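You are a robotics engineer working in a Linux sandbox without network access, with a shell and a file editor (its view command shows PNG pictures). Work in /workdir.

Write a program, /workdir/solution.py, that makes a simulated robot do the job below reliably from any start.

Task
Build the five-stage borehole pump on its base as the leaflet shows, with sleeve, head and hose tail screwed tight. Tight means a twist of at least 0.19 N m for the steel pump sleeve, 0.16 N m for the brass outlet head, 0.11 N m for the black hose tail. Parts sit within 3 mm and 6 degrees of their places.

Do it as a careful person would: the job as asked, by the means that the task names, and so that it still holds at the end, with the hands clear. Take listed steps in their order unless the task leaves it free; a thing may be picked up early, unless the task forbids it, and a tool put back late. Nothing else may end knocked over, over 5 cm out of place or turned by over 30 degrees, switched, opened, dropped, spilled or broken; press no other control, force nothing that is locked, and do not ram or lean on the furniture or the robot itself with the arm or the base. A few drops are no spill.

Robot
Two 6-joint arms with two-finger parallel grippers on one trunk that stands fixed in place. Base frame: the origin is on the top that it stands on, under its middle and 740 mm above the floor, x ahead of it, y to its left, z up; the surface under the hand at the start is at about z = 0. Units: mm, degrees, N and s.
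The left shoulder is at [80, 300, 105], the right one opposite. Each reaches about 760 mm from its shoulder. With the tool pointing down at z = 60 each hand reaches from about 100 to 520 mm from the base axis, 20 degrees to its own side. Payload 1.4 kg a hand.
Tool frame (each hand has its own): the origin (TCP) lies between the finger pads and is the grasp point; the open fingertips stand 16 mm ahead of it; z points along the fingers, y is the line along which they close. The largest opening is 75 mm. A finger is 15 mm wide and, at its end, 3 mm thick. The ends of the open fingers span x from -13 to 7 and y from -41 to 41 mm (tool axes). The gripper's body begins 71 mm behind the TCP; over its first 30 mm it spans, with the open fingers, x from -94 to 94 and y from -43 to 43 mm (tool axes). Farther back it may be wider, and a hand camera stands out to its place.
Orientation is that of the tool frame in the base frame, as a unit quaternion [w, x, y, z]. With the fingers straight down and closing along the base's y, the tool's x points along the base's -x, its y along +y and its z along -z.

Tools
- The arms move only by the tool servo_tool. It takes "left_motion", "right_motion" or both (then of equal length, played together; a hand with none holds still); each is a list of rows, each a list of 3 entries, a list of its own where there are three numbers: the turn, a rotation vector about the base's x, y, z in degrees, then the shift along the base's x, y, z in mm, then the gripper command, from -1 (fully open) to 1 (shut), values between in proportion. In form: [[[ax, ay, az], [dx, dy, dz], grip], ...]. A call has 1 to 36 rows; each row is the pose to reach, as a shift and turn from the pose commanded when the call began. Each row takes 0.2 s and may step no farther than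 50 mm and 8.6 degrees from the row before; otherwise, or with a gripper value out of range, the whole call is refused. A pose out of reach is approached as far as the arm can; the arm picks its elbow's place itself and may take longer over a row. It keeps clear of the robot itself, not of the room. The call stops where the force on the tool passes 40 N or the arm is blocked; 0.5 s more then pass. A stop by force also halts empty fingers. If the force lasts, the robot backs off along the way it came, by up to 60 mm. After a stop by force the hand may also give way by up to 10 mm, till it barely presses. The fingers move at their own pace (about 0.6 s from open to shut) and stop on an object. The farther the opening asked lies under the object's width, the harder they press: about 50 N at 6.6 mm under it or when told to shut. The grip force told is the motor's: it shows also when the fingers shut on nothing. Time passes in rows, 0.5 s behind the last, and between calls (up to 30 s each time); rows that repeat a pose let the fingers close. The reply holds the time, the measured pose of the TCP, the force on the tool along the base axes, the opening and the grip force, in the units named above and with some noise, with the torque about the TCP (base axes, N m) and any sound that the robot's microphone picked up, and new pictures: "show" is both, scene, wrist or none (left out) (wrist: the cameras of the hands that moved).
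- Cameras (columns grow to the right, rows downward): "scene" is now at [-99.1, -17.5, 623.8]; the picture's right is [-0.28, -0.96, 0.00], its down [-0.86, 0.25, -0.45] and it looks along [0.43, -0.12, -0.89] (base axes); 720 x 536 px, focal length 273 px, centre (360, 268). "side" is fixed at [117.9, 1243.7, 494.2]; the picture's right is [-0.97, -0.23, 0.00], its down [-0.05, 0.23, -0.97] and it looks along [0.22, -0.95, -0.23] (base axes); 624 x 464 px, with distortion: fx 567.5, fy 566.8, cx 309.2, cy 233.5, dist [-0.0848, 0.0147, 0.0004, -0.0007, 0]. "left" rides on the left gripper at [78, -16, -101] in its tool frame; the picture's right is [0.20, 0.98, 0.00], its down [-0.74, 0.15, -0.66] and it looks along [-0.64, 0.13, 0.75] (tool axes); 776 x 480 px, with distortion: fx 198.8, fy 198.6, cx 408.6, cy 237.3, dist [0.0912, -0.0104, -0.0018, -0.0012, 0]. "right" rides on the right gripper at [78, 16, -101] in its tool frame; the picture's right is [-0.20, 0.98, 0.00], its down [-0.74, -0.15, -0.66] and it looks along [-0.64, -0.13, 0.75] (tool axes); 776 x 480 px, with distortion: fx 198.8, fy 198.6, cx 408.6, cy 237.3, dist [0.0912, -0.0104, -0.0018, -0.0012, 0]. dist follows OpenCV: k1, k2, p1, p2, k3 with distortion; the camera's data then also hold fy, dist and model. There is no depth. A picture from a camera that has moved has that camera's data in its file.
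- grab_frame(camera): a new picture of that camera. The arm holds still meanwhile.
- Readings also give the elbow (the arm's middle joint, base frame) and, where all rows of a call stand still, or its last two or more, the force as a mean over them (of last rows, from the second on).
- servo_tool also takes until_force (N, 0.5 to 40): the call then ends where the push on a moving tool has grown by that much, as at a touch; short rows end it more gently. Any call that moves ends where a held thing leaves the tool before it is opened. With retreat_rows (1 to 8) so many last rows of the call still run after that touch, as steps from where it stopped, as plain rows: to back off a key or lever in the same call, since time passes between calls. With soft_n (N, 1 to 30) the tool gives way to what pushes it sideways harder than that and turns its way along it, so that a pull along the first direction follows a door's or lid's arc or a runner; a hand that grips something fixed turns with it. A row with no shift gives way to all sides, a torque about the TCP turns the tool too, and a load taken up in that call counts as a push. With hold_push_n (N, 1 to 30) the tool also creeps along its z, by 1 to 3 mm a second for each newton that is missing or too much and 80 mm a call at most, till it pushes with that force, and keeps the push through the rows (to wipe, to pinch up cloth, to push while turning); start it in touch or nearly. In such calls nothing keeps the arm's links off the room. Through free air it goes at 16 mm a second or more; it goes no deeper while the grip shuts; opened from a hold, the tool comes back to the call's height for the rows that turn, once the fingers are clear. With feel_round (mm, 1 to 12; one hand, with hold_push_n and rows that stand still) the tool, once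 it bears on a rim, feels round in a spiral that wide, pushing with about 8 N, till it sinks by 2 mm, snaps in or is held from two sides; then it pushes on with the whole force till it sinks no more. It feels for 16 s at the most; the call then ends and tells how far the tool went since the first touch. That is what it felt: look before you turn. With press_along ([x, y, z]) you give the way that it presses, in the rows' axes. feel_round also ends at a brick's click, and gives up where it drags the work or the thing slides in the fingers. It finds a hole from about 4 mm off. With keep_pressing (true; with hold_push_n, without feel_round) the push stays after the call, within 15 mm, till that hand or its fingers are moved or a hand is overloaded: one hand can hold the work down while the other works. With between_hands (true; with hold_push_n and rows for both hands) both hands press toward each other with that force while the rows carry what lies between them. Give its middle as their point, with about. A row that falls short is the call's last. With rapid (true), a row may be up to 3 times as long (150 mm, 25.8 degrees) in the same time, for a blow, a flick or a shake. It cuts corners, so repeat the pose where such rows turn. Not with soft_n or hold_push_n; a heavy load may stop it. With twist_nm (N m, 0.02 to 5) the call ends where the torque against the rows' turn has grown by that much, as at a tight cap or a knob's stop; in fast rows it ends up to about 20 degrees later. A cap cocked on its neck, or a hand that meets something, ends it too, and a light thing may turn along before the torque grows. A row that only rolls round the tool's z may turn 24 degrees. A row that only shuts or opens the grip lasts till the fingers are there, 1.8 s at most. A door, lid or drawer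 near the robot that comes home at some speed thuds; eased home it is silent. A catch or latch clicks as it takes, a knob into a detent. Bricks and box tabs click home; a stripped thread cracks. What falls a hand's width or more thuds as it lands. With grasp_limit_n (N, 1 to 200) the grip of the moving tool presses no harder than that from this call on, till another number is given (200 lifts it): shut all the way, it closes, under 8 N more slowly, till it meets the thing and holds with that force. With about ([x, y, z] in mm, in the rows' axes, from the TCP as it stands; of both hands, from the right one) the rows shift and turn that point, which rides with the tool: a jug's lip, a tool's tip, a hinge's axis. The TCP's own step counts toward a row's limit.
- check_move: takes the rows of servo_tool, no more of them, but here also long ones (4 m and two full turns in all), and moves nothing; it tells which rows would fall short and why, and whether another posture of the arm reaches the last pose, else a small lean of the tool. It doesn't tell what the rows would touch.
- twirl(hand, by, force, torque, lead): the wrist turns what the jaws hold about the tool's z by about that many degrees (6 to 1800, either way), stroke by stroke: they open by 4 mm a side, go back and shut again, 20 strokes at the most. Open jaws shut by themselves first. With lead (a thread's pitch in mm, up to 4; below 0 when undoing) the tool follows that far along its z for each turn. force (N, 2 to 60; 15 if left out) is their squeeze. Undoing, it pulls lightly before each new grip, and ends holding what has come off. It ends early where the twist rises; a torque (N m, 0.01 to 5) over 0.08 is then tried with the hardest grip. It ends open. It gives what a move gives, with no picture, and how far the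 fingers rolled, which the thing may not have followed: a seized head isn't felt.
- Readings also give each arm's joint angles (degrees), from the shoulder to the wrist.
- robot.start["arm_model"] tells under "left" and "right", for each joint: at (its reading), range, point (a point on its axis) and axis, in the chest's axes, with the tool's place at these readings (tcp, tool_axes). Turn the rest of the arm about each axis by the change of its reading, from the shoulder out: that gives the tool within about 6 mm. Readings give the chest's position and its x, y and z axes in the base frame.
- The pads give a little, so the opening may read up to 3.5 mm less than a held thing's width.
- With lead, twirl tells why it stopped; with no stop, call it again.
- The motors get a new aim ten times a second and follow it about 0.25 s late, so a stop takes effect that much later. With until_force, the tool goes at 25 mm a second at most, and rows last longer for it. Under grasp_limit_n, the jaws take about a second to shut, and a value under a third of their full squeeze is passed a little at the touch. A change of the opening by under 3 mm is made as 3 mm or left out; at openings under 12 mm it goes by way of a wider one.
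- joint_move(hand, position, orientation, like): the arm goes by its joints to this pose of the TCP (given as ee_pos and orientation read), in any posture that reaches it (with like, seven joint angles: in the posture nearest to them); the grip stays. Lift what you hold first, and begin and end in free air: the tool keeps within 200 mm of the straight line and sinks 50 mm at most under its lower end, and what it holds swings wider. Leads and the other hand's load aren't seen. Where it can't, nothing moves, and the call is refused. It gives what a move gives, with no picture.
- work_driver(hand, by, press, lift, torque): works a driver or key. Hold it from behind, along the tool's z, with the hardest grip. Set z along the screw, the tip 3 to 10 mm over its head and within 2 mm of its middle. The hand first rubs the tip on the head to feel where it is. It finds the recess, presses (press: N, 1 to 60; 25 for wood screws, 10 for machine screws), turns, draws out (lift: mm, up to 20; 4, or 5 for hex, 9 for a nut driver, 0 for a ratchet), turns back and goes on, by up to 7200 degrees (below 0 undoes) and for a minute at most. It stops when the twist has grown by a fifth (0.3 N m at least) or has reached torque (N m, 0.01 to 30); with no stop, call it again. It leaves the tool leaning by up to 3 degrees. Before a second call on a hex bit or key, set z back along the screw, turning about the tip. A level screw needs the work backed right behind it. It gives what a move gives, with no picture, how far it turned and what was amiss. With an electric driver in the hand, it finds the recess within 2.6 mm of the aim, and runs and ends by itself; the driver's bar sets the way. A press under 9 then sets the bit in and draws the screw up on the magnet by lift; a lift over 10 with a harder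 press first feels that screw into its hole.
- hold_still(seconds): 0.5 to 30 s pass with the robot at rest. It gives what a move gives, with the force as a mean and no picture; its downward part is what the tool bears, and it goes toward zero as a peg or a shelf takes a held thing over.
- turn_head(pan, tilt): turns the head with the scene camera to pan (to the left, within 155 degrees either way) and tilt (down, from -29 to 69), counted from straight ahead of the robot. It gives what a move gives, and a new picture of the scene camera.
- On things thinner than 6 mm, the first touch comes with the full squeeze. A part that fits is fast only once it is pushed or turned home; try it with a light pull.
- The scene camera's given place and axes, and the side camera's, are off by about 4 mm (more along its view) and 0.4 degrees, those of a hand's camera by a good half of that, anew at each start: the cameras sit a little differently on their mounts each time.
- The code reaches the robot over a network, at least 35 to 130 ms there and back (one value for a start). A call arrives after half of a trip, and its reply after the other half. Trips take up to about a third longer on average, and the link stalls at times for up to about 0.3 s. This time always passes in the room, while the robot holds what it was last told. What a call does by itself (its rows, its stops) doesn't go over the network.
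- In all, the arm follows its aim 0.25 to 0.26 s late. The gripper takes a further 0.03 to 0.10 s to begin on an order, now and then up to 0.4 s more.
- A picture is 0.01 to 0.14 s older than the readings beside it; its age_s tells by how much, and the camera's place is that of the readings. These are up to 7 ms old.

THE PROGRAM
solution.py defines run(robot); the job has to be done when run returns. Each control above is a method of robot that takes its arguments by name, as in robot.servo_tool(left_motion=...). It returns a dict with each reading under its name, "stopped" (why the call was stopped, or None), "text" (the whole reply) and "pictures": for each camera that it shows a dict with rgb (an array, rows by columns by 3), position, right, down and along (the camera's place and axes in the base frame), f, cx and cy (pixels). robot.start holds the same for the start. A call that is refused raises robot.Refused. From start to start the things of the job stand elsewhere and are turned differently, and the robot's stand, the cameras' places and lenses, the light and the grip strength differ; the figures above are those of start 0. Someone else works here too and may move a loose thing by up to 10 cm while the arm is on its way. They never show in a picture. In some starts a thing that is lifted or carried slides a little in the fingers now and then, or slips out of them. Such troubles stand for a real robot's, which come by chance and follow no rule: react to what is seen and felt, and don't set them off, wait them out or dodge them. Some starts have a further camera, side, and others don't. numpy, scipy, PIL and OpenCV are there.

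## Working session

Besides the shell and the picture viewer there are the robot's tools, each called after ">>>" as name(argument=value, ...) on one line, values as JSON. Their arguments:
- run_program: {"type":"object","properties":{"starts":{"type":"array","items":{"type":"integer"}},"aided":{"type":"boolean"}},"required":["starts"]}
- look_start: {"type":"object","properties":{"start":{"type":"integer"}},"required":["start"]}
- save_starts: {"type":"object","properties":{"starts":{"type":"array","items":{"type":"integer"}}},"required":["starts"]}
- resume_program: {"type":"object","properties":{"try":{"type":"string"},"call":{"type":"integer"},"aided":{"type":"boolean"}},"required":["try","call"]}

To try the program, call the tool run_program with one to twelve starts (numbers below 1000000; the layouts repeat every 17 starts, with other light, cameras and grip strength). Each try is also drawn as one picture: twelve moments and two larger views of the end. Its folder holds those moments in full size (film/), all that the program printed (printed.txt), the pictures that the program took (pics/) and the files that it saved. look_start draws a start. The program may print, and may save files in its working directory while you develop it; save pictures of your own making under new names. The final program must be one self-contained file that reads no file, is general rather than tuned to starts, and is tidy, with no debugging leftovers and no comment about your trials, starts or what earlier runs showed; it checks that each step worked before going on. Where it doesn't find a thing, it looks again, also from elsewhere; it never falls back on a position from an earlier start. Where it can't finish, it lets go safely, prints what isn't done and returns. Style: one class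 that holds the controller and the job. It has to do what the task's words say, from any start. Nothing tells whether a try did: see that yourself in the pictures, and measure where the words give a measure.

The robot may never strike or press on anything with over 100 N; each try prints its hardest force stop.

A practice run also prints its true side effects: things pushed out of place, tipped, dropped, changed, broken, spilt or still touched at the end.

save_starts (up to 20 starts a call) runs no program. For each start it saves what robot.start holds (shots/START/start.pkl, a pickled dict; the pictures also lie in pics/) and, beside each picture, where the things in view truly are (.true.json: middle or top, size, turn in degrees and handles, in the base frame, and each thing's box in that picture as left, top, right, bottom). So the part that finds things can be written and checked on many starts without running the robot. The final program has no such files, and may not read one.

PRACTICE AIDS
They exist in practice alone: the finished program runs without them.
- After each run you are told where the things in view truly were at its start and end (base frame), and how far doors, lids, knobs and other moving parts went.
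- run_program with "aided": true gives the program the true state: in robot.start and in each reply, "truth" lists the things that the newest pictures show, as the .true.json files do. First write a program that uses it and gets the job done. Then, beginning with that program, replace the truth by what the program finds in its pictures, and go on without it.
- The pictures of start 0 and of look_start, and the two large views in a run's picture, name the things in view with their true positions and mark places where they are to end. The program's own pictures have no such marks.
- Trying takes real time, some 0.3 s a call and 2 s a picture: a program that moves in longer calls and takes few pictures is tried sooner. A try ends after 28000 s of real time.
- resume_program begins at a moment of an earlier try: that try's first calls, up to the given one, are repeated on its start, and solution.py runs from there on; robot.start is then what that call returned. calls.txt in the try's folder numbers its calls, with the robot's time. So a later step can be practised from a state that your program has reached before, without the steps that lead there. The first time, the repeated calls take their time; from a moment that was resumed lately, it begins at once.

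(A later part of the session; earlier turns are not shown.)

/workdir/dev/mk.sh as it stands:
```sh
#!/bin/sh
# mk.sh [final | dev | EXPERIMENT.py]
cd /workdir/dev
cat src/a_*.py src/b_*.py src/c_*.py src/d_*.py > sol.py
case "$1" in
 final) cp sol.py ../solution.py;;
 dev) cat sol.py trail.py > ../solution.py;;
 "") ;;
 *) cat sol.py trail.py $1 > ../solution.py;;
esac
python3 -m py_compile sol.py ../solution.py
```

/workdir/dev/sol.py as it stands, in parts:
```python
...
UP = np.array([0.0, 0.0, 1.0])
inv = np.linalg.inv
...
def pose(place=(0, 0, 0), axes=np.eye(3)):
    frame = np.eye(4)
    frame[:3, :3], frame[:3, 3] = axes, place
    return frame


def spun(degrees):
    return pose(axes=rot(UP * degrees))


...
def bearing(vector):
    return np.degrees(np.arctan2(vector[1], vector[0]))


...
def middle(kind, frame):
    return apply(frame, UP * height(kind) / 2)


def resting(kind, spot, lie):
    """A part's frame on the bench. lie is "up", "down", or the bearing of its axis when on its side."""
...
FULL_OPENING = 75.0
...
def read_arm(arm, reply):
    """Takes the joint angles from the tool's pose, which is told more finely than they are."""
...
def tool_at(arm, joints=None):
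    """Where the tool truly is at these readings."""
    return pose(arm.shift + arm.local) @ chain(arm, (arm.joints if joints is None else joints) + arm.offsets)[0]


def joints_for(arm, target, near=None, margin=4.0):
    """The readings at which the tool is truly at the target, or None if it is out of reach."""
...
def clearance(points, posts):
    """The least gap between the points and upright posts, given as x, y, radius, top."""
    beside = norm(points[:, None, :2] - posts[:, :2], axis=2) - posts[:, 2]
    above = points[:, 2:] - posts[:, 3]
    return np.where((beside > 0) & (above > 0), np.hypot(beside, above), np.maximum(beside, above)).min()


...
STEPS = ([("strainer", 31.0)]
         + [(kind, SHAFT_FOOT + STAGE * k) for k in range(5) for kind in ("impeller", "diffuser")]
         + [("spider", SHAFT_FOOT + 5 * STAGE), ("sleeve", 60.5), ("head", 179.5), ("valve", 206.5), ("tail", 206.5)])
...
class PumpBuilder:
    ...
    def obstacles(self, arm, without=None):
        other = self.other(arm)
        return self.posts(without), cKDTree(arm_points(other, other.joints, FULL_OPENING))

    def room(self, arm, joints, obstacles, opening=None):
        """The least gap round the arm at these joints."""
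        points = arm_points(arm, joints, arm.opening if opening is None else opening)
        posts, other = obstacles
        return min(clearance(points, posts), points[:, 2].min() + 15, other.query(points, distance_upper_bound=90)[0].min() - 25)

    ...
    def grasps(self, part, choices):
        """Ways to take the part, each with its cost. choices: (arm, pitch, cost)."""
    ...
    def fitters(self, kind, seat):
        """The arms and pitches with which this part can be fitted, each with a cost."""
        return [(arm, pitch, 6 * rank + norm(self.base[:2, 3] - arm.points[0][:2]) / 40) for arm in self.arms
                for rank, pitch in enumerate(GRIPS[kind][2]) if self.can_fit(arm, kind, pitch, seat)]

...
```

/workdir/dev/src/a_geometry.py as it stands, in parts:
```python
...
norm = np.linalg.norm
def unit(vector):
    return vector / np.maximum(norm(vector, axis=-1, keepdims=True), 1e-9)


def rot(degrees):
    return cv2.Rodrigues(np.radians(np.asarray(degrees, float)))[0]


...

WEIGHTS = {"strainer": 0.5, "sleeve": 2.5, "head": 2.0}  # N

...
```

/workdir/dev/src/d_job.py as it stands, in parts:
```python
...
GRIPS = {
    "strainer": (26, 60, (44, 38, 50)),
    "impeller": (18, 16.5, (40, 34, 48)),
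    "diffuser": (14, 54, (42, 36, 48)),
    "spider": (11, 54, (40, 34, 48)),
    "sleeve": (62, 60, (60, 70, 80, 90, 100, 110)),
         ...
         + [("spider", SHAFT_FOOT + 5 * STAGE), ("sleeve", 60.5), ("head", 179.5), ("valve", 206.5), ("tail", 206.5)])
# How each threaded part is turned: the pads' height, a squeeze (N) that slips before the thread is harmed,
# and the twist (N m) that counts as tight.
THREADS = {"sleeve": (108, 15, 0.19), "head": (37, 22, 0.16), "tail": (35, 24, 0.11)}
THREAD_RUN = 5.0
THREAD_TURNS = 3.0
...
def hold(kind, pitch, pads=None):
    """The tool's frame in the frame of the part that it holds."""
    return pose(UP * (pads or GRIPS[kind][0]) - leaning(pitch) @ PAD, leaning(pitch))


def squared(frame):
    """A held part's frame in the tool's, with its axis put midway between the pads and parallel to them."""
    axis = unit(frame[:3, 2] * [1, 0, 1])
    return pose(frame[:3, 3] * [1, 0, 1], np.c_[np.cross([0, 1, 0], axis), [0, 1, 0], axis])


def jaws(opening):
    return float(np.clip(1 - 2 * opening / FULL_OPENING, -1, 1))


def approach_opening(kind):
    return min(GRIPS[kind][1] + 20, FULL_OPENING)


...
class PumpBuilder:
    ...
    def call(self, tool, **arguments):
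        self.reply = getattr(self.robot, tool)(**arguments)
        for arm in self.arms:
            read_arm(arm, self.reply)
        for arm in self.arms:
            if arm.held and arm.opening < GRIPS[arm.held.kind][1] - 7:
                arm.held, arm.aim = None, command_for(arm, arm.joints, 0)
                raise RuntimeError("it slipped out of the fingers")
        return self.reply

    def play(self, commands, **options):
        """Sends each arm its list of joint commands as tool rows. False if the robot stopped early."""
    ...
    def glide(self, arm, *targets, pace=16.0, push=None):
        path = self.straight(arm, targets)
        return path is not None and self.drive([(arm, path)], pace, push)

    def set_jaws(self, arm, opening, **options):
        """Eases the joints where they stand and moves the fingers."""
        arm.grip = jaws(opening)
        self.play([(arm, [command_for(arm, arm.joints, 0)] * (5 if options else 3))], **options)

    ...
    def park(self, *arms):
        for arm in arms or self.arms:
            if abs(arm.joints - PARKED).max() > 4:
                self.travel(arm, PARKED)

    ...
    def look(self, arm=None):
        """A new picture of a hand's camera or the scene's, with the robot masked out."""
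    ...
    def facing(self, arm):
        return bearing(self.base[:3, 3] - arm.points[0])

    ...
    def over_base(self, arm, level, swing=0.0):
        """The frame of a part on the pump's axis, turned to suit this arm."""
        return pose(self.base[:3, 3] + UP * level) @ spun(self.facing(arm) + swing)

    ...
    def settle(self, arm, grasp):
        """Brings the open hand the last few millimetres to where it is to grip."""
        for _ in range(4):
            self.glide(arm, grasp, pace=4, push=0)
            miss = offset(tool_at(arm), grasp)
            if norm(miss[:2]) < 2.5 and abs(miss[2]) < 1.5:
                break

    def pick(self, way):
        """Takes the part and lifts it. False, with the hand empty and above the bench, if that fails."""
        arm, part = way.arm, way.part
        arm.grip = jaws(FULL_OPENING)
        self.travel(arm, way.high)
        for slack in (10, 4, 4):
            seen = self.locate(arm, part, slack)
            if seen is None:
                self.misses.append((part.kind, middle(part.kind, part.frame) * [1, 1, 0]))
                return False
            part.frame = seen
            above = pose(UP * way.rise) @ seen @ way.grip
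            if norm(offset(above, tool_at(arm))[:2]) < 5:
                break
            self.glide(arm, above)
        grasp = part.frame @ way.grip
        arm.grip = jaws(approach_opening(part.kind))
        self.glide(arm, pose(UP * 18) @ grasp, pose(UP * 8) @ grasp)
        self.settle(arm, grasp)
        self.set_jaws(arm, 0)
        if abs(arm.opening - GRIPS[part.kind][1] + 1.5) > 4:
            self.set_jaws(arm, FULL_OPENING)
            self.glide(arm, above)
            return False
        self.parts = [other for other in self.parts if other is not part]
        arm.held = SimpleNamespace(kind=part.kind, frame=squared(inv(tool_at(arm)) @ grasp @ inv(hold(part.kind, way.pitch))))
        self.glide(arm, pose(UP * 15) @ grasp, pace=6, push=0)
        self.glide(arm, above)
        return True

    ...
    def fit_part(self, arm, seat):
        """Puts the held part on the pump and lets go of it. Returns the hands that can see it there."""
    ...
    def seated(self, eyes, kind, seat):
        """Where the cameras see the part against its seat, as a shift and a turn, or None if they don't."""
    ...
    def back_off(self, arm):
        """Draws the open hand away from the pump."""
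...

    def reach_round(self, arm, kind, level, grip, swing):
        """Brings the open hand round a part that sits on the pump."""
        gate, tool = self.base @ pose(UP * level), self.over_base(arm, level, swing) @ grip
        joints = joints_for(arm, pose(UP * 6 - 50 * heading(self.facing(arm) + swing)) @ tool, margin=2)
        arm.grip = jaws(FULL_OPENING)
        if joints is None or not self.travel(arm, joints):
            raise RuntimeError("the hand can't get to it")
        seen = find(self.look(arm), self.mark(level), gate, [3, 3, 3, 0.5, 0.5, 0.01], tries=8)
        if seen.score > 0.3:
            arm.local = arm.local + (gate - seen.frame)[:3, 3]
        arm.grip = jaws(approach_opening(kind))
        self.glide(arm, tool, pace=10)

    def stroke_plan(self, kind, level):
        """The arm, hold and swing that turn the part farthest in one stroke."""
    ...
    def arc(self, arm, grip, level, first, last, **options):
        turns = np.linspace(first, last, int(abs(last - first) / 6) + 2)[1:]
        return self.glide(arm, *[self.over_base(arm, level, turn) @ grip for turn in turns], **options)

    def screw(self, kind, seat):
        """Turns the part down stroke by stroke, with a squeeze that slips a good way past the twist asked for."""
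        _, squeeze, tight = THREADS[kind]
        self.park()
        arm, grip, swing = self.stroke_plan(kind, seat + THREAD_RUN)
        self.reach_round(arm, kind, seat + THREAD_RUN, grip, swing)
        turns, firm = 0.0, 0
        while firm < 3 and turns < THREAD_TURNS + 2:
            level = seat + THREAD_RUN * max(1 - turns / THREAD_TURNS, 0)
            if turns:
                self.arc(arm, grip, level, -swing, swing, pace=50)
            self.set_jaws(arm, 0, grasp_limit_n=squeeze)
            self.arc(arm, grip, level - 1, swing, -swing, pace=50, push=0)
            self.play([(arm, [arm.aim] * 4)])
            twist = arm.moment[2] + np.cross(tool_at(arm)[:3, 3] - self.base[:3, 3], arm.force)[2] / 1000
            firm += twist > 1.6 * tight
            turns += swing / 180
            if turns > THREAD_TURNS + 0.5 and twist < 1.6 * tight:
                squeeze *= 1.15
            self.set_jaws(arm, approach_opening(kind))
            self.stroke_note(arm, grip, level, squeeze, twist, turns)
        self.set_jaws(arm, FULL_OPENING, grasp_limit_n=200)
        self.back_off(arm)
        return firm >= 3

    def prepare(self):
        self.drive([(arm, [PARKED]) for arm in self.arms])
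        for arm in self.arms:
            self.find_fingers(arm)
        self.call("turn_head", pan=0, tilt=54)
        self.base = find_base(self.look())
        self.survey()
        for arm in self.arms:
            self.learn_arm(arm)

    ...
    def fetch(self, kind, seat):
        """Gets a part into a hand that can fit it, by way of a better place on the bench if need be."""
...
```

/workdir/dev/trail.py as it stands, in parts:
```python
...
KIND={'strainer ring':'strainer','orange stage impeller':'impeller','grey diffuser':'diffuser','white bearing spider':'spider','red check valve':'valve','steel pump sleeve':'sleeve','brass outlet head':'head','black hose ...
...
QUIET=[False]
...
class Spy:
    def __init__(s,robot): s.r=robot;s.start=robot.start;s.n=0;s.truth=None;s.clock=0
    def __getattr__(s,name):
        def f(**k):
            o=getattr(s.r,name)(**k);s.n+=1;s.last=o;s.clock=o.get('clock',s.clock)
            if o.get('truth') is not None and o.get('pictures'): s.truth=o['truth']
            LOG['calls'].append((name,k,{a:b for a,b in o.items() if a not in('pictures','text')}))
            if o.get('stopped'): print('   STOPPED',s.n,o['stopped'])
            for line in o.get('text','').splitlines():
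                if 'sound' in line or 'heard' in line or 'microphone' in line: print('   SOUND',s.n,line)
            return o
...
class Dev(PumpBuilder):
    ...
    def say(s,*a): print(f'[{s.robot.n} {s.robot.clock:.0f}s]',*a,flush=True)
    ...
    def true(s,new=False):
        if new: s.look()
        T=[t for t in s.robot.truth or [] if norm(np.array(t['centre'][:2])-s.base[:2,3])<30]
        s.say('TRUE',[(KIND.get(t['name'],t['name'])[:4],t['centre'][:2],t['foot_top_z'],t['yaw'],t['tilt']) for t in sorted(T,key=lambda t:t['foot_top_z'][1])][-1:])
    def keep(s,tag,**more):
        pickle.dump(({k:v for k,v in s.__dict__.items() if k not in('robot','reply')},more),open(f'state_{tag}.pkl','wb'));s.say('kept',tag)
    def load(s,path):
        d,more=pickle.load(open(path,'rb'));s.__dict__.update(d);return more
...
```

View /workdir/pics/a.png

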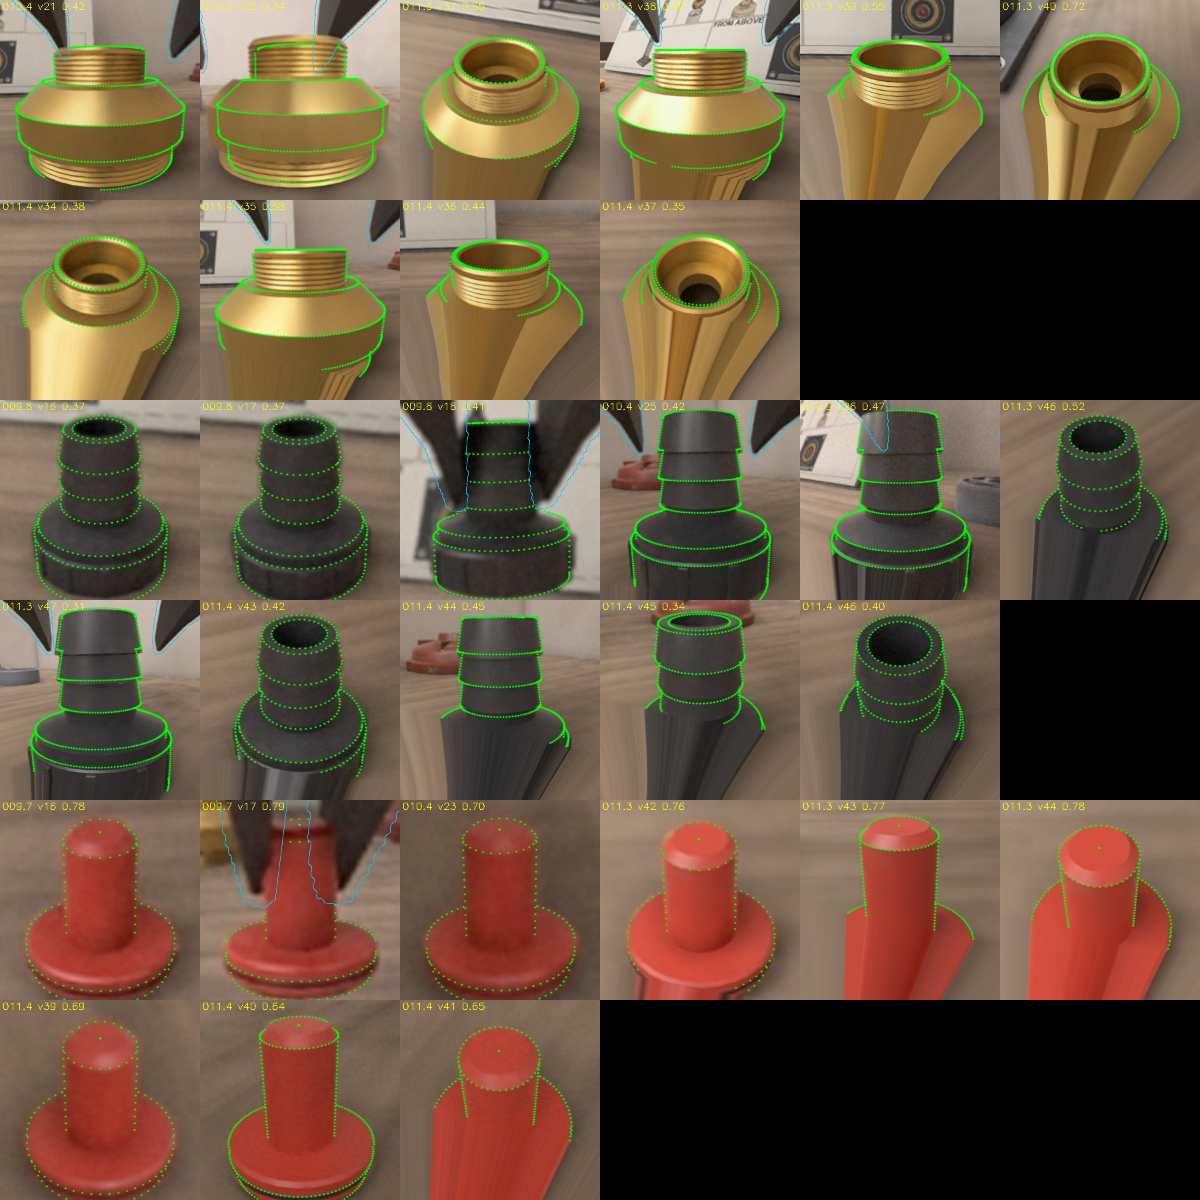

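```bash
cd /workdir/dev; cat t28.py; tail -12 ../runs/022_start15/out.txt; ls ../runs/022_start15/*.pkl; python3 -c "
import pickle
d,m=pickle.load(open('../runs/022_start15/state_stop.pkl','rb'))
a=d['arms'][1];print(a.limits,a.offsets,a.joints,a.held)"
```

```text
import pickle,json,sys,glob,time
from sol import *
from dbg import KIND
np.set_printoptions(precision=0,suppress=True,linewidth=200)
BY={4:-121,16:-121,6:-70,10:80,15:-221}
def layout(n,seed=0):
    st=pickle.load(open(f'../shots/{n}/start.pkl','rb'));s=PumpBuilder(SimpleNamespace(start=st))
    T={}
    for f in glob.glob(f'../shots/{n}/pics/*.true.json'):
        for t in json.load(open(f))['things']: T[tuple(t['centre'])]=t
    s.base=pose((372,BY.get(n,-20),0));rng=np.random.default_rng(seed+n)
    for t in T.values():
        k=KIND.get(t['name'])
        if k:
            lie=t['yaw']%180 if k=='sleeve' and t['centre'][2]<40 else 'up'
            s.parts.append(SimpleNamespace(kind=k,lie=lie,frame=resting(k,t['centre'],lie),score=2))
    for a in s.arms: a.joints=PARKED.copy();a.offsets=rng.normal(size=6)*[.7,.7,.7,3,3,3]
    return s
if __name__=='__main__':
  if sys.argv[1]=='c':
    for n in(0,2,10):
        d,_=pickle.load(open(f'../runs/015_start{n}/state_prep.pkl','rb'));print([p.lie for p in d['parts'] if p.kind=='sleeve'],[p.lie for p in layout(n).parts if p.kind=='sleeve'])
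    sys.exit()
  for n in map(int,sys.argv[1:]):
    s=layout(n);out=[];t=time.time()
    for kind,seat in STEPS:
        ch=s.fitters(kind,seat);w=s.best_way(s.loose(kind),ch)
        if w: out.append(f'{kind[:3]}:{w.arm.name[0]}{w.pitch}/{w.cost:.0f}')
        else:
            w=s.best_way(s.loose(kind),[(a,p,0) for a in s.arms for p in GRIPS[kind][2]])
            f=w and s.free_spot(w,ch)
            out.append(f"{kind[:3]}:RELAY {w.arm.name[0]}{w.pitch} {None if f is None else f[:2,3]}" if w else f'{kind[:3]}:NONE {[p.frame[:2,3] for p in s.loose(kind)]}')
        gone=w.part if w else (s.loose(kind) or [None])[0]
        s.parts=[p for p in s.parts if p is not gone];s.built.append((kind,seat))
    print(n,round(time.time()-t),*out,flush=True)
[380 699s]   sight True [-2.8  2.1 -2.2] held [13.2  0.  23.4] -40.3
[383 703s]   sight True [-1.   1.1 -1.4] held [13.1  0.  23.4] -39.9
[384 708s]   enter True rim 177.3 r [  0.2   1.7 165.9] tilt [-0.5  0.1] F [1.  0.6 1.3] [ 0.04 -0.01  0.01] o 15.7
[388 716s]   lower True 146.4 r [ -0.1   1.  147.3] tilt [-1.2 -0. ] F [ 0.1 -0.3  3.3] [0.04 0.07 0.  ] o 15.7
[392 719s] seated [-0.65  0.6   0.81 -0.35 -0.71  0.  ]
[392 719s] TRUE [('impe', [370.0, -220.0], [148.0, 167.0], 91.0, 0)]
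[392 719s] kept 9
[395 730s] == pick diffuser right 5 42 [ 153. -453.] up 1.53
[402 745s] TROUBLE there is no room to set it down
[403 745s] TRUE [('diff', [371.0, -219.0], [129.0, 148.0], 180.0, 0)]
[403 745s] kept stop
real 1116 cpu 349
../runs/022_start15/log.pkl
../runs/022_start15/state_0.pkl
../runs/022_start15/state_1.pkl
../runs/022_start15/state_2.pkl
../runs/022_start15/state_3.pkl
../runs/022_start15/state_4.pkl
../runs/022_start15/state_5.pkl
../runs/022_start15/state_6.pkl
../runs/022_start15/state_7.pkl
../runs/022_start15/state_8.pkl
../runs/022_start15/state_9.pkl
../runs/022_start15/state_prep.pkl
../runs/022_start15/state_stop.pkl
[[-148.  173.]
 [ -88.  118.]
 [   2.  175.]
 [ -88.   88.]
 [   2.  178.]
 [-118.  118.]] [ 0.01046337 -0.63787071  0.39781155  1.08689862 -0.37322667 -0.51261659] [-65.81370273 -19.16127902 133.79829539  60.06987892  92.67556406
  24.71607437] namespace(kind='diffuser', frame=array([[-0.9955825 ,  0.        , -0.09389078,  3.81447549],
       [ 0.        ,  1.        ,  0.        , -0.        ],
       [ 0.09389078,  0.        , -0.9955825 , 22.44364046],
       [ 0.        ,  0.        ,  0.        ,  1.        ]]))
```

```bash
cd /workdir/dev; ./mk.sh; cat > t32.py <<'E'
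import pickle,time
from sol import *
np.set_printoptions(precision=0,suppress=True,linewidth=200)
d,m=pickle.load(open('../runs/022_start15/state_stop.pkl','rb'))
s=PumpBuilder.__new__(PumpBuilder);s.__dict__.update(d)
a=s.arms[1];kind,seat=STEPS[10];ch=s.fitters(kind,seat);print([(x.name,p,round(c)) for x,p,c in ch])
print([(p.kind,middle(p.kind,p.frame)[:2],p.lie) for p in s.parts]);print(s.furniture[:3],s.base[:3,3])
posts,obst=s.posts(),s.obstacles(a)
for spot in [(300,-400,0),(250,-100,0),(330,-60,0),(400,-420,0),(300,-480,0),(230,-280,0),(400,-50,0)]:
    spot=np.array(spot,float);toward=bearing(spot-a.points[0]);fr=resting(kind,spot,'up')@spun(toward)
    low,high=(joints_for(a,pose(UP*r)@fr@inv(a.held.frame),margin=8) for r in(0,50))
    t=time.time();g=s.grasps(SimpleNamespace(kind=kind,frame=fr,lie='up',score=2),ch)
    print(spot,round(clearance(spot[None],posts)-27),low,high,low is not None and round(s.room(a,low,obst)),sorted(round(w.cost) for w in g)[:4],round(time.time()-t,1))
E
OMP_NUM_THREADS=1 python3 t32.py
```

```text
[('right', 42, 8), ('right', 36, 14), ('right', 48, 20)]
[('sleeve', array([ 465., -104.]), 50), ('spider', array([330.,  16.]), 'up'), ('head', array([ 355., -497.]), 'up'), ('tail', array([ 352., -310.]), 'up'), ('valve', array([ 425., -387.]), 'up')]
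[(np.float64(841.385329903295), np.float64(-99.78514621040692), 25, 260), (np.float64(836.2741475301269), np.float64(216.02929077596207), 25, 260), (np.float64(836.2566923262633), np.float64(196.30996664422338), 25, 260)] [ 382. -225.    0.]
[ 300. -400.    0.] 53 [-23.   4. 124.  46.  90.   0.] [-23.   0. 116.  58.  90.   0.] 15 [] 0.9
[ 250. -100.    0.] 74 [ 50.   9. 118.  46.  91.   4.] [ 50.   6. 110.  58.  91.   4.] 15 [] 0.9
[330. -60.   0.] 20 [44. 27. 95. 52. 91.  3.] [44. 24. 87. 63. 91.  3.] 15 [] 0.8
[ 400. -420.    0.] -1 [-20.  24.  98.  51.  90.   0.] [-20.  22.  90.  62.  90.   0.] -3 [] 0.7
[ 300. -480.    0.] -1 [-38.  12. 114.  47.  90.  -1.] [-38.   9. 106.  58.  90.  -1.] 1 [] 0.6
[ 230. -280.    0.] 63 [  9. -16. 142.  48.  91.   3.] [  9. -20. 132.  61.  91.   3.] -23 [] 0.5
[400. -50.   0.] 26 [38. 40. 74. 60. 91.  2.] [38. 39. 65. 70. 91.  2.] 7 [] 0.7
```

```bash
cd /workdir/dev; python3 - <<'E'
import re
p='src/d_job.py';s=open(p).read()
def rep(a,b,cnt=1):
    global s
    assert s.count(a)>=1,a
    s=s.replace(a,b)
def between(a,b,new):
    global s
    i=s.index(a);j=s.index(b,i);s=s[:i]+new+s[j:]
between('# How each threaded part is turned','THREAD_RUN =','''# How each threaded part is turned: the pads' height, its width there, the squeeze (N), and the twist (N m) asked for.
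THREADS = {"sleeve": (108, 60, 30, 0.19), "head": (37, 33, 60, 0.16), "tail": (13, 41, 35, 0.11)}
''')
rep('''        self.reply = getattr(self.robot, tool)(**arguments)
        for arm in self.arms:
            read_arm(arm, self.reply)
        for arm in self.arms:
            if arm.held and arm.opening < GRIPS[arm.held.kind][1] - 7:''','''        self.reply = getattr(self.robot, tool)(**arguments)
        for arm in self.arms:
            read_arm(arm, self.reply)
        for arm in self.arms:
            if arm.held and arm.opening < arm.held.width - 4.5:''')
rep('''arm.held = SimpleNamespace(kind=part.kind, frame=squared(inv(tool_at(arm)) @ grasp @ inv(hold(part.kind, way.pitch))))''',
'''arm.held = SimpleNamespace(kind=part.kind, width=arm.opening,
                                   frame=squared(inv(tool_at(arm)) @ grasp @ inv(hold(part.kind, way.pitch))))''')
rep('''    def reach_round(self, arm, kind, level, grip, swing):''','''    def reach_round(self, arm, level, grip, swing, opening):''')
rep('''        arm.grip = jaws(approach_opening(kind))
        self.glide(arm, tool, pace=10)''','''        arm.grip = jaws(opening)
        self.glide(arm, tool, pace=10)''')
between('    def screw(self, kind, seat):','    def prepare(self):','''    def twist(self, arm):
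        """The torque about the pump's axis with which the part resists being screwed on."""
        return arm.moment[2] + np.cross(tool_at(arm)[:3, 3] - self.base[:3, 3], arm.force)[2] / 1000

    def recentre(self, arm, grip):
        """Corrects the arm by its hold: with the fingers shut on the part, the pump's axis lies midway between them."""
        tool = tool_at(arm)
        across = unit(tool[:3, 1] * [1, 1, 0])
        arm.local = arm.local - 0.7 * across * (across @ (tool @ inv(grip) - self.base)[:3, 3])

    def stroke(self, arm, grip, level, swing, goal, step):
        """Turns the gripped part on, in short steps once it resists. Returns how far, and the greatest twist."""
        at, most = swing, 0.0
        while at > -swing and most < goal:
            last, at = at, max(at - step, -swing)
            self.arc(arm, grip, level, last, at, pace=30, push=0)
            if self.twist(arm) > 0.14:
                self.play([(arm, [arm.aim] * 5)])
                most = max(most, self.twist(arm))
                step = 6 if most > 0.14 else step
            self.piece_note(arm, grip, at)
        return swing - at, most

    def screw(self, kind, seat):
        """Turns the part down stroke by stroke, till two holds in a row meet a twist well over that asked for."""
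        _, width, squeeze, tight = THREADS[kind]
        goal, opening = 1.5 * tight + 0.06, min(width + 22, FULL_OPENING)
        self.park()
        arm, grip, swing = self.stroke_plan(kind, seat + THREAD_RUN)
        self.reach_round(arm, seat + THREAD_RUN, grip, swing, opening)
        turns, firm, twist = 0.0, 0, 0.0
        while firm < 2 and turns < THREAD_TURNS + 2:
            level = seat + THREAD_RUN * max(1 - turns / THREAD_TURNS, 0)
            self.arc(arm, grip, level, bearing(rot(-UP * self.facing(arm)) @ (tool_at(arm) @ inv(grip))[:3, 0]), swing, pace=35)
            self.settle(arm, self.over_base(arm, level, swing) @ grip)
            self.set_jaws(arm, 0, grasp_limit_n=squeeze)
            self.piece_note(arm, grip, swing)
            self.recentre(arm, grip)
            turned, twist = self.stroke(arm, grip, level, swing, goal, 6 if twist > 0.14 else 20 if turns > 1.5 else 34)
            turns += turned / 360
            firm = firm + 1 if twist > goal else 0
            if twist < 0.14:
                self.recentre(arm, grip)
            self.set_jaws(arm, opening)
            self.stroke_note(arm, grip, level, squeeze, twist, turns)
        self.after_screw(arm, grip, level, swing, kind)
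        self.set_jaws(arm, FULL_OPENING, grasp_limit_n=200)
        self.back_off(arm)
        return firm >= 2

''')
open(p,'w').write(s)
p='src/a_geometry.py';s=open(p).read()
rep('"sleeve": 2.5, "head": 2.0','"sleeve": 2.0, "head": 4.0')
open(p,'w').write(s)
p='trail.py';s=open(p).read()
rep("s.truth=None;s.clock=0","s.truth=None;s.clock=0;s.Refused=robot.Refused")
rep("if o.get('stopped'): print('   STOPPED',s.n,o['stopped'])","if o.get('stopped'): print('   STOPPED',s.n,o['stopped'])\n            if o.get('sound') or o.get('sounds'): print('   SND',s.n,o.get('sound') or o.get('sounds'))")
s+='''
def _piece(s,arm,grip,at):
    tw=s.twist(arm)
    if not getattr(s,'watch',0) or (tw<0.13 and s.watch<2): return
    s.look()
    T=[t for t in s.robot.truth or [] if norm(np.array(t['centre'][:2])-s.base[:2,3])<30 and KIND.get(t['name']) in THREADS]
    F=tool_at(arm)@inv(grip);R=rot(-UP*(s.facing(arm)+at))
    s.say(f'     at {at:.0f} real {bearing(rot(-UP*s.facing(arm))@F[:3,0]):.0f} tw {tw:.2f} o {arm.opening}',(R@(F[:3,3]-s.base[:3,3])).round(1),'F',(R@arm.force).round(1),*[(KIND[t['name']][:2],t['foot_top_z'][0],t['yaw'],t['tilt']) for t in T])
Dev.piece_note=_piece
Dev.after_screw=lambda s,*a: None
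'''
open(p,'w').write(s)
E
cat > x12.py <<'E'
def _strip(s,arm,grip,level,swing,kind):
    if kind!=s.strip: return
    s.say('STRIP TEST',kind);s.watch=2
    s.arc(arm,grip,level,0,swing,pace=35);s.settle(arm,s.over_base(arm,level,swing)@grip);s.set_jaws(arm,0,grasp_limit_n=200)
    s.stroke(arm,grip,level,swing,2.0,8);s.set_jaws(arm,75);s.say(s.robot.last['text'][:300])
Dev.after_screw=_strip
def experiment(s):
    QUIET[0]=True;s.prepare();s.keep('prep')
    import os;no=int(os.getcwd().split('start')[-1]);s.strip={0:'tail',1:'tail',2:'head',3:'sleeve'}.get(no%17)
    if no%2: THREADS['head']=(21.5,60,30,.16)
    s.built+=STEPS[:0]
    import types
    for n,(kind,seat) in list(enumerate(STEPS))[12:]:
        rest=seat+THREAD_RUN*(kind in THREADS)
        for _ in range(3):
            try:
                a=s.fetch(kind,seat)
                s.keep(f'{n}held',arm=a.name)
                eyes=s.fit_part(a,seat);s.say('seated',s.seated(eyes,kind,rest));s.true(0,kind)
                break
            except RuntimeError as e:
                s.say('TROUBLE',e)
                if any(a.held for a in s.arms): s.true(1,kind);s.keep('stop',arm=a.name);return
        else: return
        s.built.append((kind,rest));s.keep(str(n))
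        if kind in THREADS:
            s.watch=1;r=s.screw(kind,seat);s.built[-1]=(kind,seat);s.say('screwed',r);s.keep(f'{n}s')
            if not r: return
    s.park();s.true(1)
E
grep -n "needed = " src/d_job.py; python3 - <<'E'
import pickle
L=pickle.load(open('/workdir/runs/022_start4/log.pkl','rb'))
print(L['calls'][600][2].keys())
E
```

```text
283:        needed = [kind for kind, _ in STEPS[len(self.built) - 2:]]
dict_keys(['stopped', 'clock', 'left_ee_pos', 'left_orientation', 'left_force', 'left_mean force', 'left_moment', 'left_opening', 'left_finger_force', 'left_joint angles', 'left_elbow', 'right_ee_pos', 'right_orientation', 'right_force', 'right_mean force', 'right_moment', 'right_opening', 'right_finger_force', 'right_joint angles', 'right_elbow', "right joints allow a turn about the tool's z of", 'chest position', 'chest axes', 'head pan, tilt', 'truth'])
```

```bash
cd /workdir/dev; ./mk.sh x12.py
```

```text
(no output)
```

>>> run_program(starts=[0,1,2,3,5,8], aided=true)

```text
start 0: the program ran to its end; ended at 708 s after 402 calls; force stops 0; side effects: none; picture: runs/023_start0/film.png
truly, at the start (base frame, mm): strainer ring middle [620.0, 354.0, 15.0], turned -159.0 degrees; orange stage impeller middle [477.0, -60.0, 9.0], turned 16.0 degrees; grey diffuser middle [241.0, -212.0, 10.0], turned -24.0 degrees; orange stage impeller middle [331.0, 183.0, 9.0], turned 170.0 degrees; grey diffuser middle [384.0, -138.0, 10.0], turned -103.0 degrees; orange stage impeller middle [370.0, 257.0, 9.0], turned 167.0 degrees; grey diffuser middle [352.0, -476.0, 10.0], turned 175.0 degrees; orange stage impeller middle [376.0, 111.0, 9.0], turned -81.0 degrees; grey diffuser middle [408.0, -392.0, 10.0], turned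 -75.0 degrees; orange stage impeller middle [299.0, 82.0, 9.0], turned -155.0 degrees; grey diffuser middle [466.0, -256.0, 10.0], turned 17.0 degrees; white bearing spider middle [515.0, 268.0, 6.0], turned -93.0 degrees; red check valve middle [322.0, -351.0, 13.0], turned -140.0 degrees; steel pump sleeve middle [240.0, -19.0, 30.0], turned -163.0 degrees; brass outlet head middle [466.0, 57.0, 19.0], turned -85.0 degrees; black hose tail middle [215.0, -310.0, 23.0], turned -154.0 degrees
truly, at the end (base frame, mm): strainer ring middle [620.0, 354.0, 15.0], turned -159.0 degrees; orange stage impeller middle [477.0, -60.0, 9.0], turned 16.0 degrees; grey diffuser middle [241.0, -212.0, 10.0], turned -24.0 degrees; orange stage impeller middle [331.0, 183.0, 9.0], turned 170.0 degrees; grey diffuser middle [384.0, -138.0, 10.0], turned -103.0 degrees; orange stage impeller middle [370.0, 257.0, 9.0], turned 167.0 degrees; grey diffuser middle [352.0, -476.0, 10.0], turned 175.0 degrees; orange stage impeller middle [376.0, 111.0, 9.0], turned -81.0 degrees; grey diffuser middle [408.0, -392.0, 10.0], turned -75.0 degrees; orange stage impeller middle [299.0, 82.0, 9.0], turned -155.0 degrees; grey diffuser middle [466.0, -256.0, 10.0], turned 17.0 degrees; white bearing spider middle [515.0, 268.0, 6.0], turned -93.0 degrees; red check valve middle [322.0, -351.0, 13.0], turned -140.0 degrees; steel pump sleeve middle [370.0, -20.0, 126.0], turned 136.0 degrees; brass outlet head middle [370.0, -23.0, 203.0], turned -143.0 degrees; black hose tail middle [215.0, -310.0, 23.0], turned -154.0 degrees

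start 1: the program ran to its end; ended at 1035 s after 649 calls; force stops 0; side effects: none; picture: runs/023_start1/film.png
truly, at the start (base frame, mm): strainer ring middle [464.0, 290.0, 15.0], turned -83.0 degrees; orange stage impeller middle [485.0, 35.0, 9.0], turned -45.0 degrees; grey diffuser middle [232.0, -266.0, 10.0], turned -111.0 degrees; orange stage impeller middle [370.0, 104.0, 9.0], turned 154.0 degrees; grey diffuser middle [175.0, -23.0, 10.0], turned -11.0 degrees; orange stage impeller middle [302.0, -108.0, 9.0], turned 78.0 degrees; grey diffuser middle [498.0, -317.0, 10.0], turned -125.0 degrees; orange stage impeller middle [485.0, 123.0, 9.0], turned -124.0 degrees; grey diffuser middle [272.0, 20.0, 10.0], turned 105.0 degrees; orange stage impeller middle [484.0, 394.0, 9.0], turned 130.0 degrees; grey diffuser middle [479.0, -51.0, 10.0], turned -15.0 degrees; white bearing spider middle [354.0, 201.0, 6.0], turned -171.0 degrees; red check valve middle [185.0, -118.0, 13.0], turned -46.0 degrees; steel pump sleeve middle [359.0, 363.0, 30.0], turned 35.0 degrees; brass outlet head middle [436.0, -198.0, 19.0], turned 67.0 degrees; black hose tail middle [422.0, -280.0, 23.0], turned 93.0 degrees
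truly, at the end (base frame, mm): strainer ring middle [464.0, 290.0, 15.0], turned -83.0 degrees; orange stage impeller middle [485.0, 35.0, 9.0], turned -45.0 degrees; grey diffuser middle [232.0, -266.0, 10.0], turned -111.0 degrees; orange stage impeller middle [370.0, 104.0, 9.0], turned 154.0 degrees; grey diffuser middle [175.0, -23.0, 10.0], turned -11.0 degrees; orange stage impeller middle [302.0, -108.0, 9.0], turned 78.0 degrees; grey diffuser middle [498.0, -317.0, 10.0], turned -125.0 degrees; orange stage impeller middle [485.0, 123.0, 9.0], turned -124.0 degrees; grey diffuser middle [272.0, 20.0, 10.0], turned 105.0 degrees; orange stage impeller middle [484.0, 394.0, 9.0], turned 130.0 degrees; grey diffuser middle [479.0, -51.0, 10.0], turned -15.0 degrees; white bearing spider middle [354.0, 201.0, 6.0], turned -171.0 degrees; red check valve middle [370.0, -20.0, 221.0], turned -28.0 degrees; steel pump sleeve middle [370.0, -20.0, 126.0], turned 136.0 degrees; brass outlet head middle [370.0, -20.0, 201.0], turned 97.0 degrees; black hose tail middle [370.0, -20.0, 232.0], turned 131.0 degrees

start 2: the program ran to its end; ended at 1009 s after 645 calls; force stops 1, the hardest at 40 N; side effects: none; picture: runs/023_start2/film.png
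truly, at the start (base frame, mm): strainer ring middle [576.0, 360.0, 15.0], turned 161.0 degrees; orange stage impeller middle [291.0, 51.0, 9.0], turned 86.0 degrees; grey diffuser middle [133.0, -34.0, 10.0], turned 129.0 degrees; orange stage impeller middle [239.0, 161.0, 9.0], turned -136.0 degrees; grey diffuser middle [220.0, 22.0, 10.0], turned 4.0 degrees; orange stage impeller middle [447.0, 434.0, 9.0], turned -129.0 degrees; grey diffuser middle [269.0, -322.0, 10.0], turned -27.0 degrees; orange stage impeller middle [165.0, 228.0, 9.0], turned -177.0 degrees; grey diffuser middle [401.0, -176.0, 10.0], turned -44.0 degrees; orange stage impeller middle [355.0, 341.0, 9.0], turned 2.0 degrees; grey diffuser middle [467.0, -441.0, 10.0], turned -140.0 degrees; white bearing spider middle [438.0, 235.0, 6.0], turned -152.0 degrees; red check valve middle [345.0, -99.0, 13.0], turned 158.0 degrees; steel pump sleeve middle [456.0, 92.0, 30.0], turned 29.0 degrees; brass outlet head middle [498.0, -126.0, 19.0], turned -112.0 degrees; black hose tail middle [492.0, -233.0, 23.0], turned -129.0 degrees
truly, at the end (base frame, mm): strainer ring middle [576.0, 360.0, 15.0], turned 161.0 degrees; orange stage impeller middle [291.0, 51.0, 9.0], turned 86.0 degrees; grey diffuser middle [133.0, -34.0, 10.0], turned 129.0 degrees; orange stage impeller middle [239.0, 161.0, 9.0], turned -136.0 degrees; grey diffuser middle [220.0, 22.0, 10.0], turned 4.0 degrees; orange stage impeller middle [447.0, 434.0, 9.0], turned -129.0 degrees; grey diffuser middle [269.0, -322.0, 10.0], turned -27.0 degrees; orange stage impeller middle [165.0, 228.0, 9.0], turned -177.0 degrees; grey diffuser middle [401.0, -176.0, 10.0], turned -44.0 degrees; orange stage impeller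 middle [355.0, 341.0, 9.0], turned 2.0 degrees; grey diffuser middle [467.0, -441.0, 10.0], turned -140.0 degrees; white bearing spider middle [438.0, 235.0, 6.0], turned -152.0 degrees; red check valve middle [345.0, -99.0, 13.0], turned 158.0 degrees; steel pump sleeve middle [370.0, -20.0, 126.0], turned -144.0 degrees; brass outlet head middle [371.0, -20.0, 200.0], turned 81.0 degrees; black hose tail middle [492.0, -233.0, 23.0], turned -129.0 degrees

start 3: the program ran to its end; ended at 962 s after 581 calls; force stops 0; side effects: none; picture: runs/023_start3/film.png
truly, at the start (base frame, mm): strainer ring middle [345.0, 435.0, 15.0], turned -51.0 degrees; orange stage impeller middle [180.0, 3.0, 9.0], turned 101.0 degrees; grey diffuser middle [480.0, -197.0, 10.0], turned 80.0 degrees; orange stage impeller middle [274.0, 155.0, 9.0], turned -3.0 degrees; grey diffuser middle [384.0, -242.0, 10.0], turned -163.0 degrees; orange stage impeller middle [515.0, 158.0, 9.0], turned 142.0 degrees; grey diffuser middle [223.0, -110.0, 10.0], turned -56.0 degrees; orange stage impeller middle [523.0, 239.0, 9.0], turned -172.0 degrees; grey diffuser middle [482.0, -464.0, 10.0], turned 4.0 degrees; orange stage impeller middle [490.0, 65.0, 9.0], turned 157.0 degrees; grey diffuser middle [510.0, -314.0, 10.0], turned -106.0 degrees; white bearing spider middle [620.0, 324.0, 6.0], turned 96.0 degrees; red check valve middle [347.0, -316.0, 13.0], turned -41.0 degrees; steel pump sleeve middle [323.0, 277.0, 30.0], turned -140.0 degrees; brass outlet head middle [479.0, -89.0, 19.0], turned 168.0 degrees; black hose tail middle [259.0, -405.0, 23.0], turned -79.0 degrees
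truly, at the end (base frame, mm): strainer ring middle [345.0, 435.0, 15.0], turned -51.0 degrees; orange stage impeller middle [180.0, 3.0, 9.0], turned 101.0 degrees; grey diffuser middle [480.0, -197.0, 10.0], turned 80.0 degrees; orange stage impeller middle [274.0, 155.0, 9.0], turned -3.0 degrees; grey diffuser middle [384.0, -242.0, 10.0], turned -163.0 degrees; orange stage impeller middle [515.0, 158.0, 9.0], turned 142.0 degrees; grey diffuser middle [223.0, -110.0, 10.0], turned -56.0 degrees; orange stage impeller middle [523.0, 239.0, 9.0], turned -172.0 degrees; grey diffuser middle [482.0, -464.0, 10.0], turned 4.0 degrees; orange stage impeller middle [490.0, 65.0, 9.0], turned 157.0 degrees; grey diffuser middle [510.0, -314.0, 10.0], turned -106.0 degrees; white bearing spider middle [620.0, 324.0, 6.0], turned 96.0 degrees; red check valve middle [371.0, -20.0, 221.0], turned 9.0 degrees; steel pump sleeve middle [370.0, -20.0, 126.0], turned 139.0 degrees; brass outlet head middle [370.0, -20.0, 201.0], turned -175.0 degrees; black hose tail middle [370.0, -20.0, 232.0], turned 20.0 degrees

start 5: the program ran to its end; ended at 679 s after 307 calls; force stops 0; side effects: none; picture: runs/023_start5/film.png
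truly, at the start (base frame, mm): strainer ring middle [392.0, 376.0, 15.0], turned 9.0 degrees; orange stage impeller middle [211.0, 98.0, 9.0], turned -139.0 degrees; grey diffuser middle [253.0, -229.0, 10.0], turned -60.0 degrees; orange stage impeller middle [65.0, 126.0, 9.0], turned -40.0 degrees; grey diffuser middle [393.0, -108.0, 10.0], turned -83.0 degrees; orange stage impeller middle [249.0, -130.0, 9.0], turned -7.0 degrees; grey diffuser middle [279.0, -1.0, 10.0], turned -52.0 degrees; orange stage impeller middle [277.0, 180.0, 9.0], turned -39.0 degrees; grey diffuser middle [358.0, -235.0, 10.0], turned -156.0 degrees; orange stage impeller middle [360.0, 187.0, 9.0], turned -165.0 degrees; grey diffuser middle [464.0, -439.0, 10.0], turned 8.0 degrees; white bearing spider middle [379.0, 73.0, 6.0], turned 6.0 degrees; red check valve middle [483.0, -145.0, 13.0], turned -86.0 degrees; steel pump sleeve middle [463.0, 19.0, 30.0], turned 90.0 degrees; brass outlet head middle [453.0, 161.0, 19.0], turned 164.0 degrees; black hose tail middle [168.0, -153.0, 23.0], turned -12.0 degrees
truly, at the end (base frame, mm):

start 8: the program ran to its end; ended at 580 s after 227 calls; force stops 0; side effects: none; picture: runs/023_start8/film.png
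truly, at the start (base frame, mm): strainer ring middle [211.0, 340.0, 15.0], turned -90.0 degrees; orange stage impeller middle [342.0, -165.0, 9.0], turned -31.0 degrees; grey diffuser middle [242.0, 132.0, 10.0], turned 103.0 degrees; orange stage impeller middle [252.0, -112.0, 9.0], turned -167.0 degrees; grey diffuser middle [439.0, -388.0, 10.0], turned 63.0 degrees; orange stage impeller middle [575.0, 315.0, 9.0], turned 64.0 degrees; grey diffuser middle [198.0, 32.0, 10.0], turned 115.0 degrees; orange stage impeller middle [335.0, 215.0, 9.0], turned 107.0 degrees; grey diffuser middle [345.0, -248.0, 10.0], turned 4.0 degrees; orange stage impeller middle [292.0, 281.0, 9.0], turned -5.0 degrees; grey diffuser middle [237.0, -341.0, 10.0], turned 164.0 degrees; white bearing spider middle [437.0, 226.0, 6.0], turned -87.0 degrees; red check valve middle [539.0, -31.0, 13.0], turned 103.0 degrees; steel pump sleeve middle [418.0, 75.0, 30.0], turned -15.0 degrees; brass outlet head middle [465.0, -81.0, 19.0], turned 176.0 degrees; black hose tail middle [472.0, -191.0, 23.0], turned 105.0 degrees
truly, at the end (base frame, mm): strainer ring middle [211.0, 340.0, 15.0], turned -90.0 degrees; orange stage impeller middle [342.0, -165.0, 9.0], turned -31.0 degrees; grey diffuser middle [242.0, 132.0, 10.0], turned 103.0 degrees; orange stage impeller middle [252.0, -112.0, 9.0], turned -167.0 degrees; grey diffuser middle [398.0, 139.0, 10.0], turned 126.0 degrees; orange stage impeller middle [575.0, 315.0, 9.0], turned 64.0 degrees; grey diffuser middle [198.0, 32.0, 10.0], turned 115.0 degrees; orange stage impeller middle [335.0, 215.0, 9.0], turned 107.0 degrees; grey diffuser middle [441.0, -257.0, 10.0], turned -14.0 degrees; orange stage impeller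 middle [292.0, 281.0, 9.0], turned -5.0 degrees; grey diffuser middle [237.0, -341.0, 10.0], turned 164.0 degrees; white bearing spider middle [437.0, 226.0, 6.0], turned -87.0 degrees; red check valve middle [539.0, -31.0, 13.0], turned 103.0 degrees; steel pump sleeve middle [417.0, 61.0, 30.0], turned -98.0 degrees; brass outlet head middle [465.0, -81.0, 19.0], turned 176.0 degrees; black hose tail middle [346.0, -355.0, 23.0], turned 73.0 degrees
```

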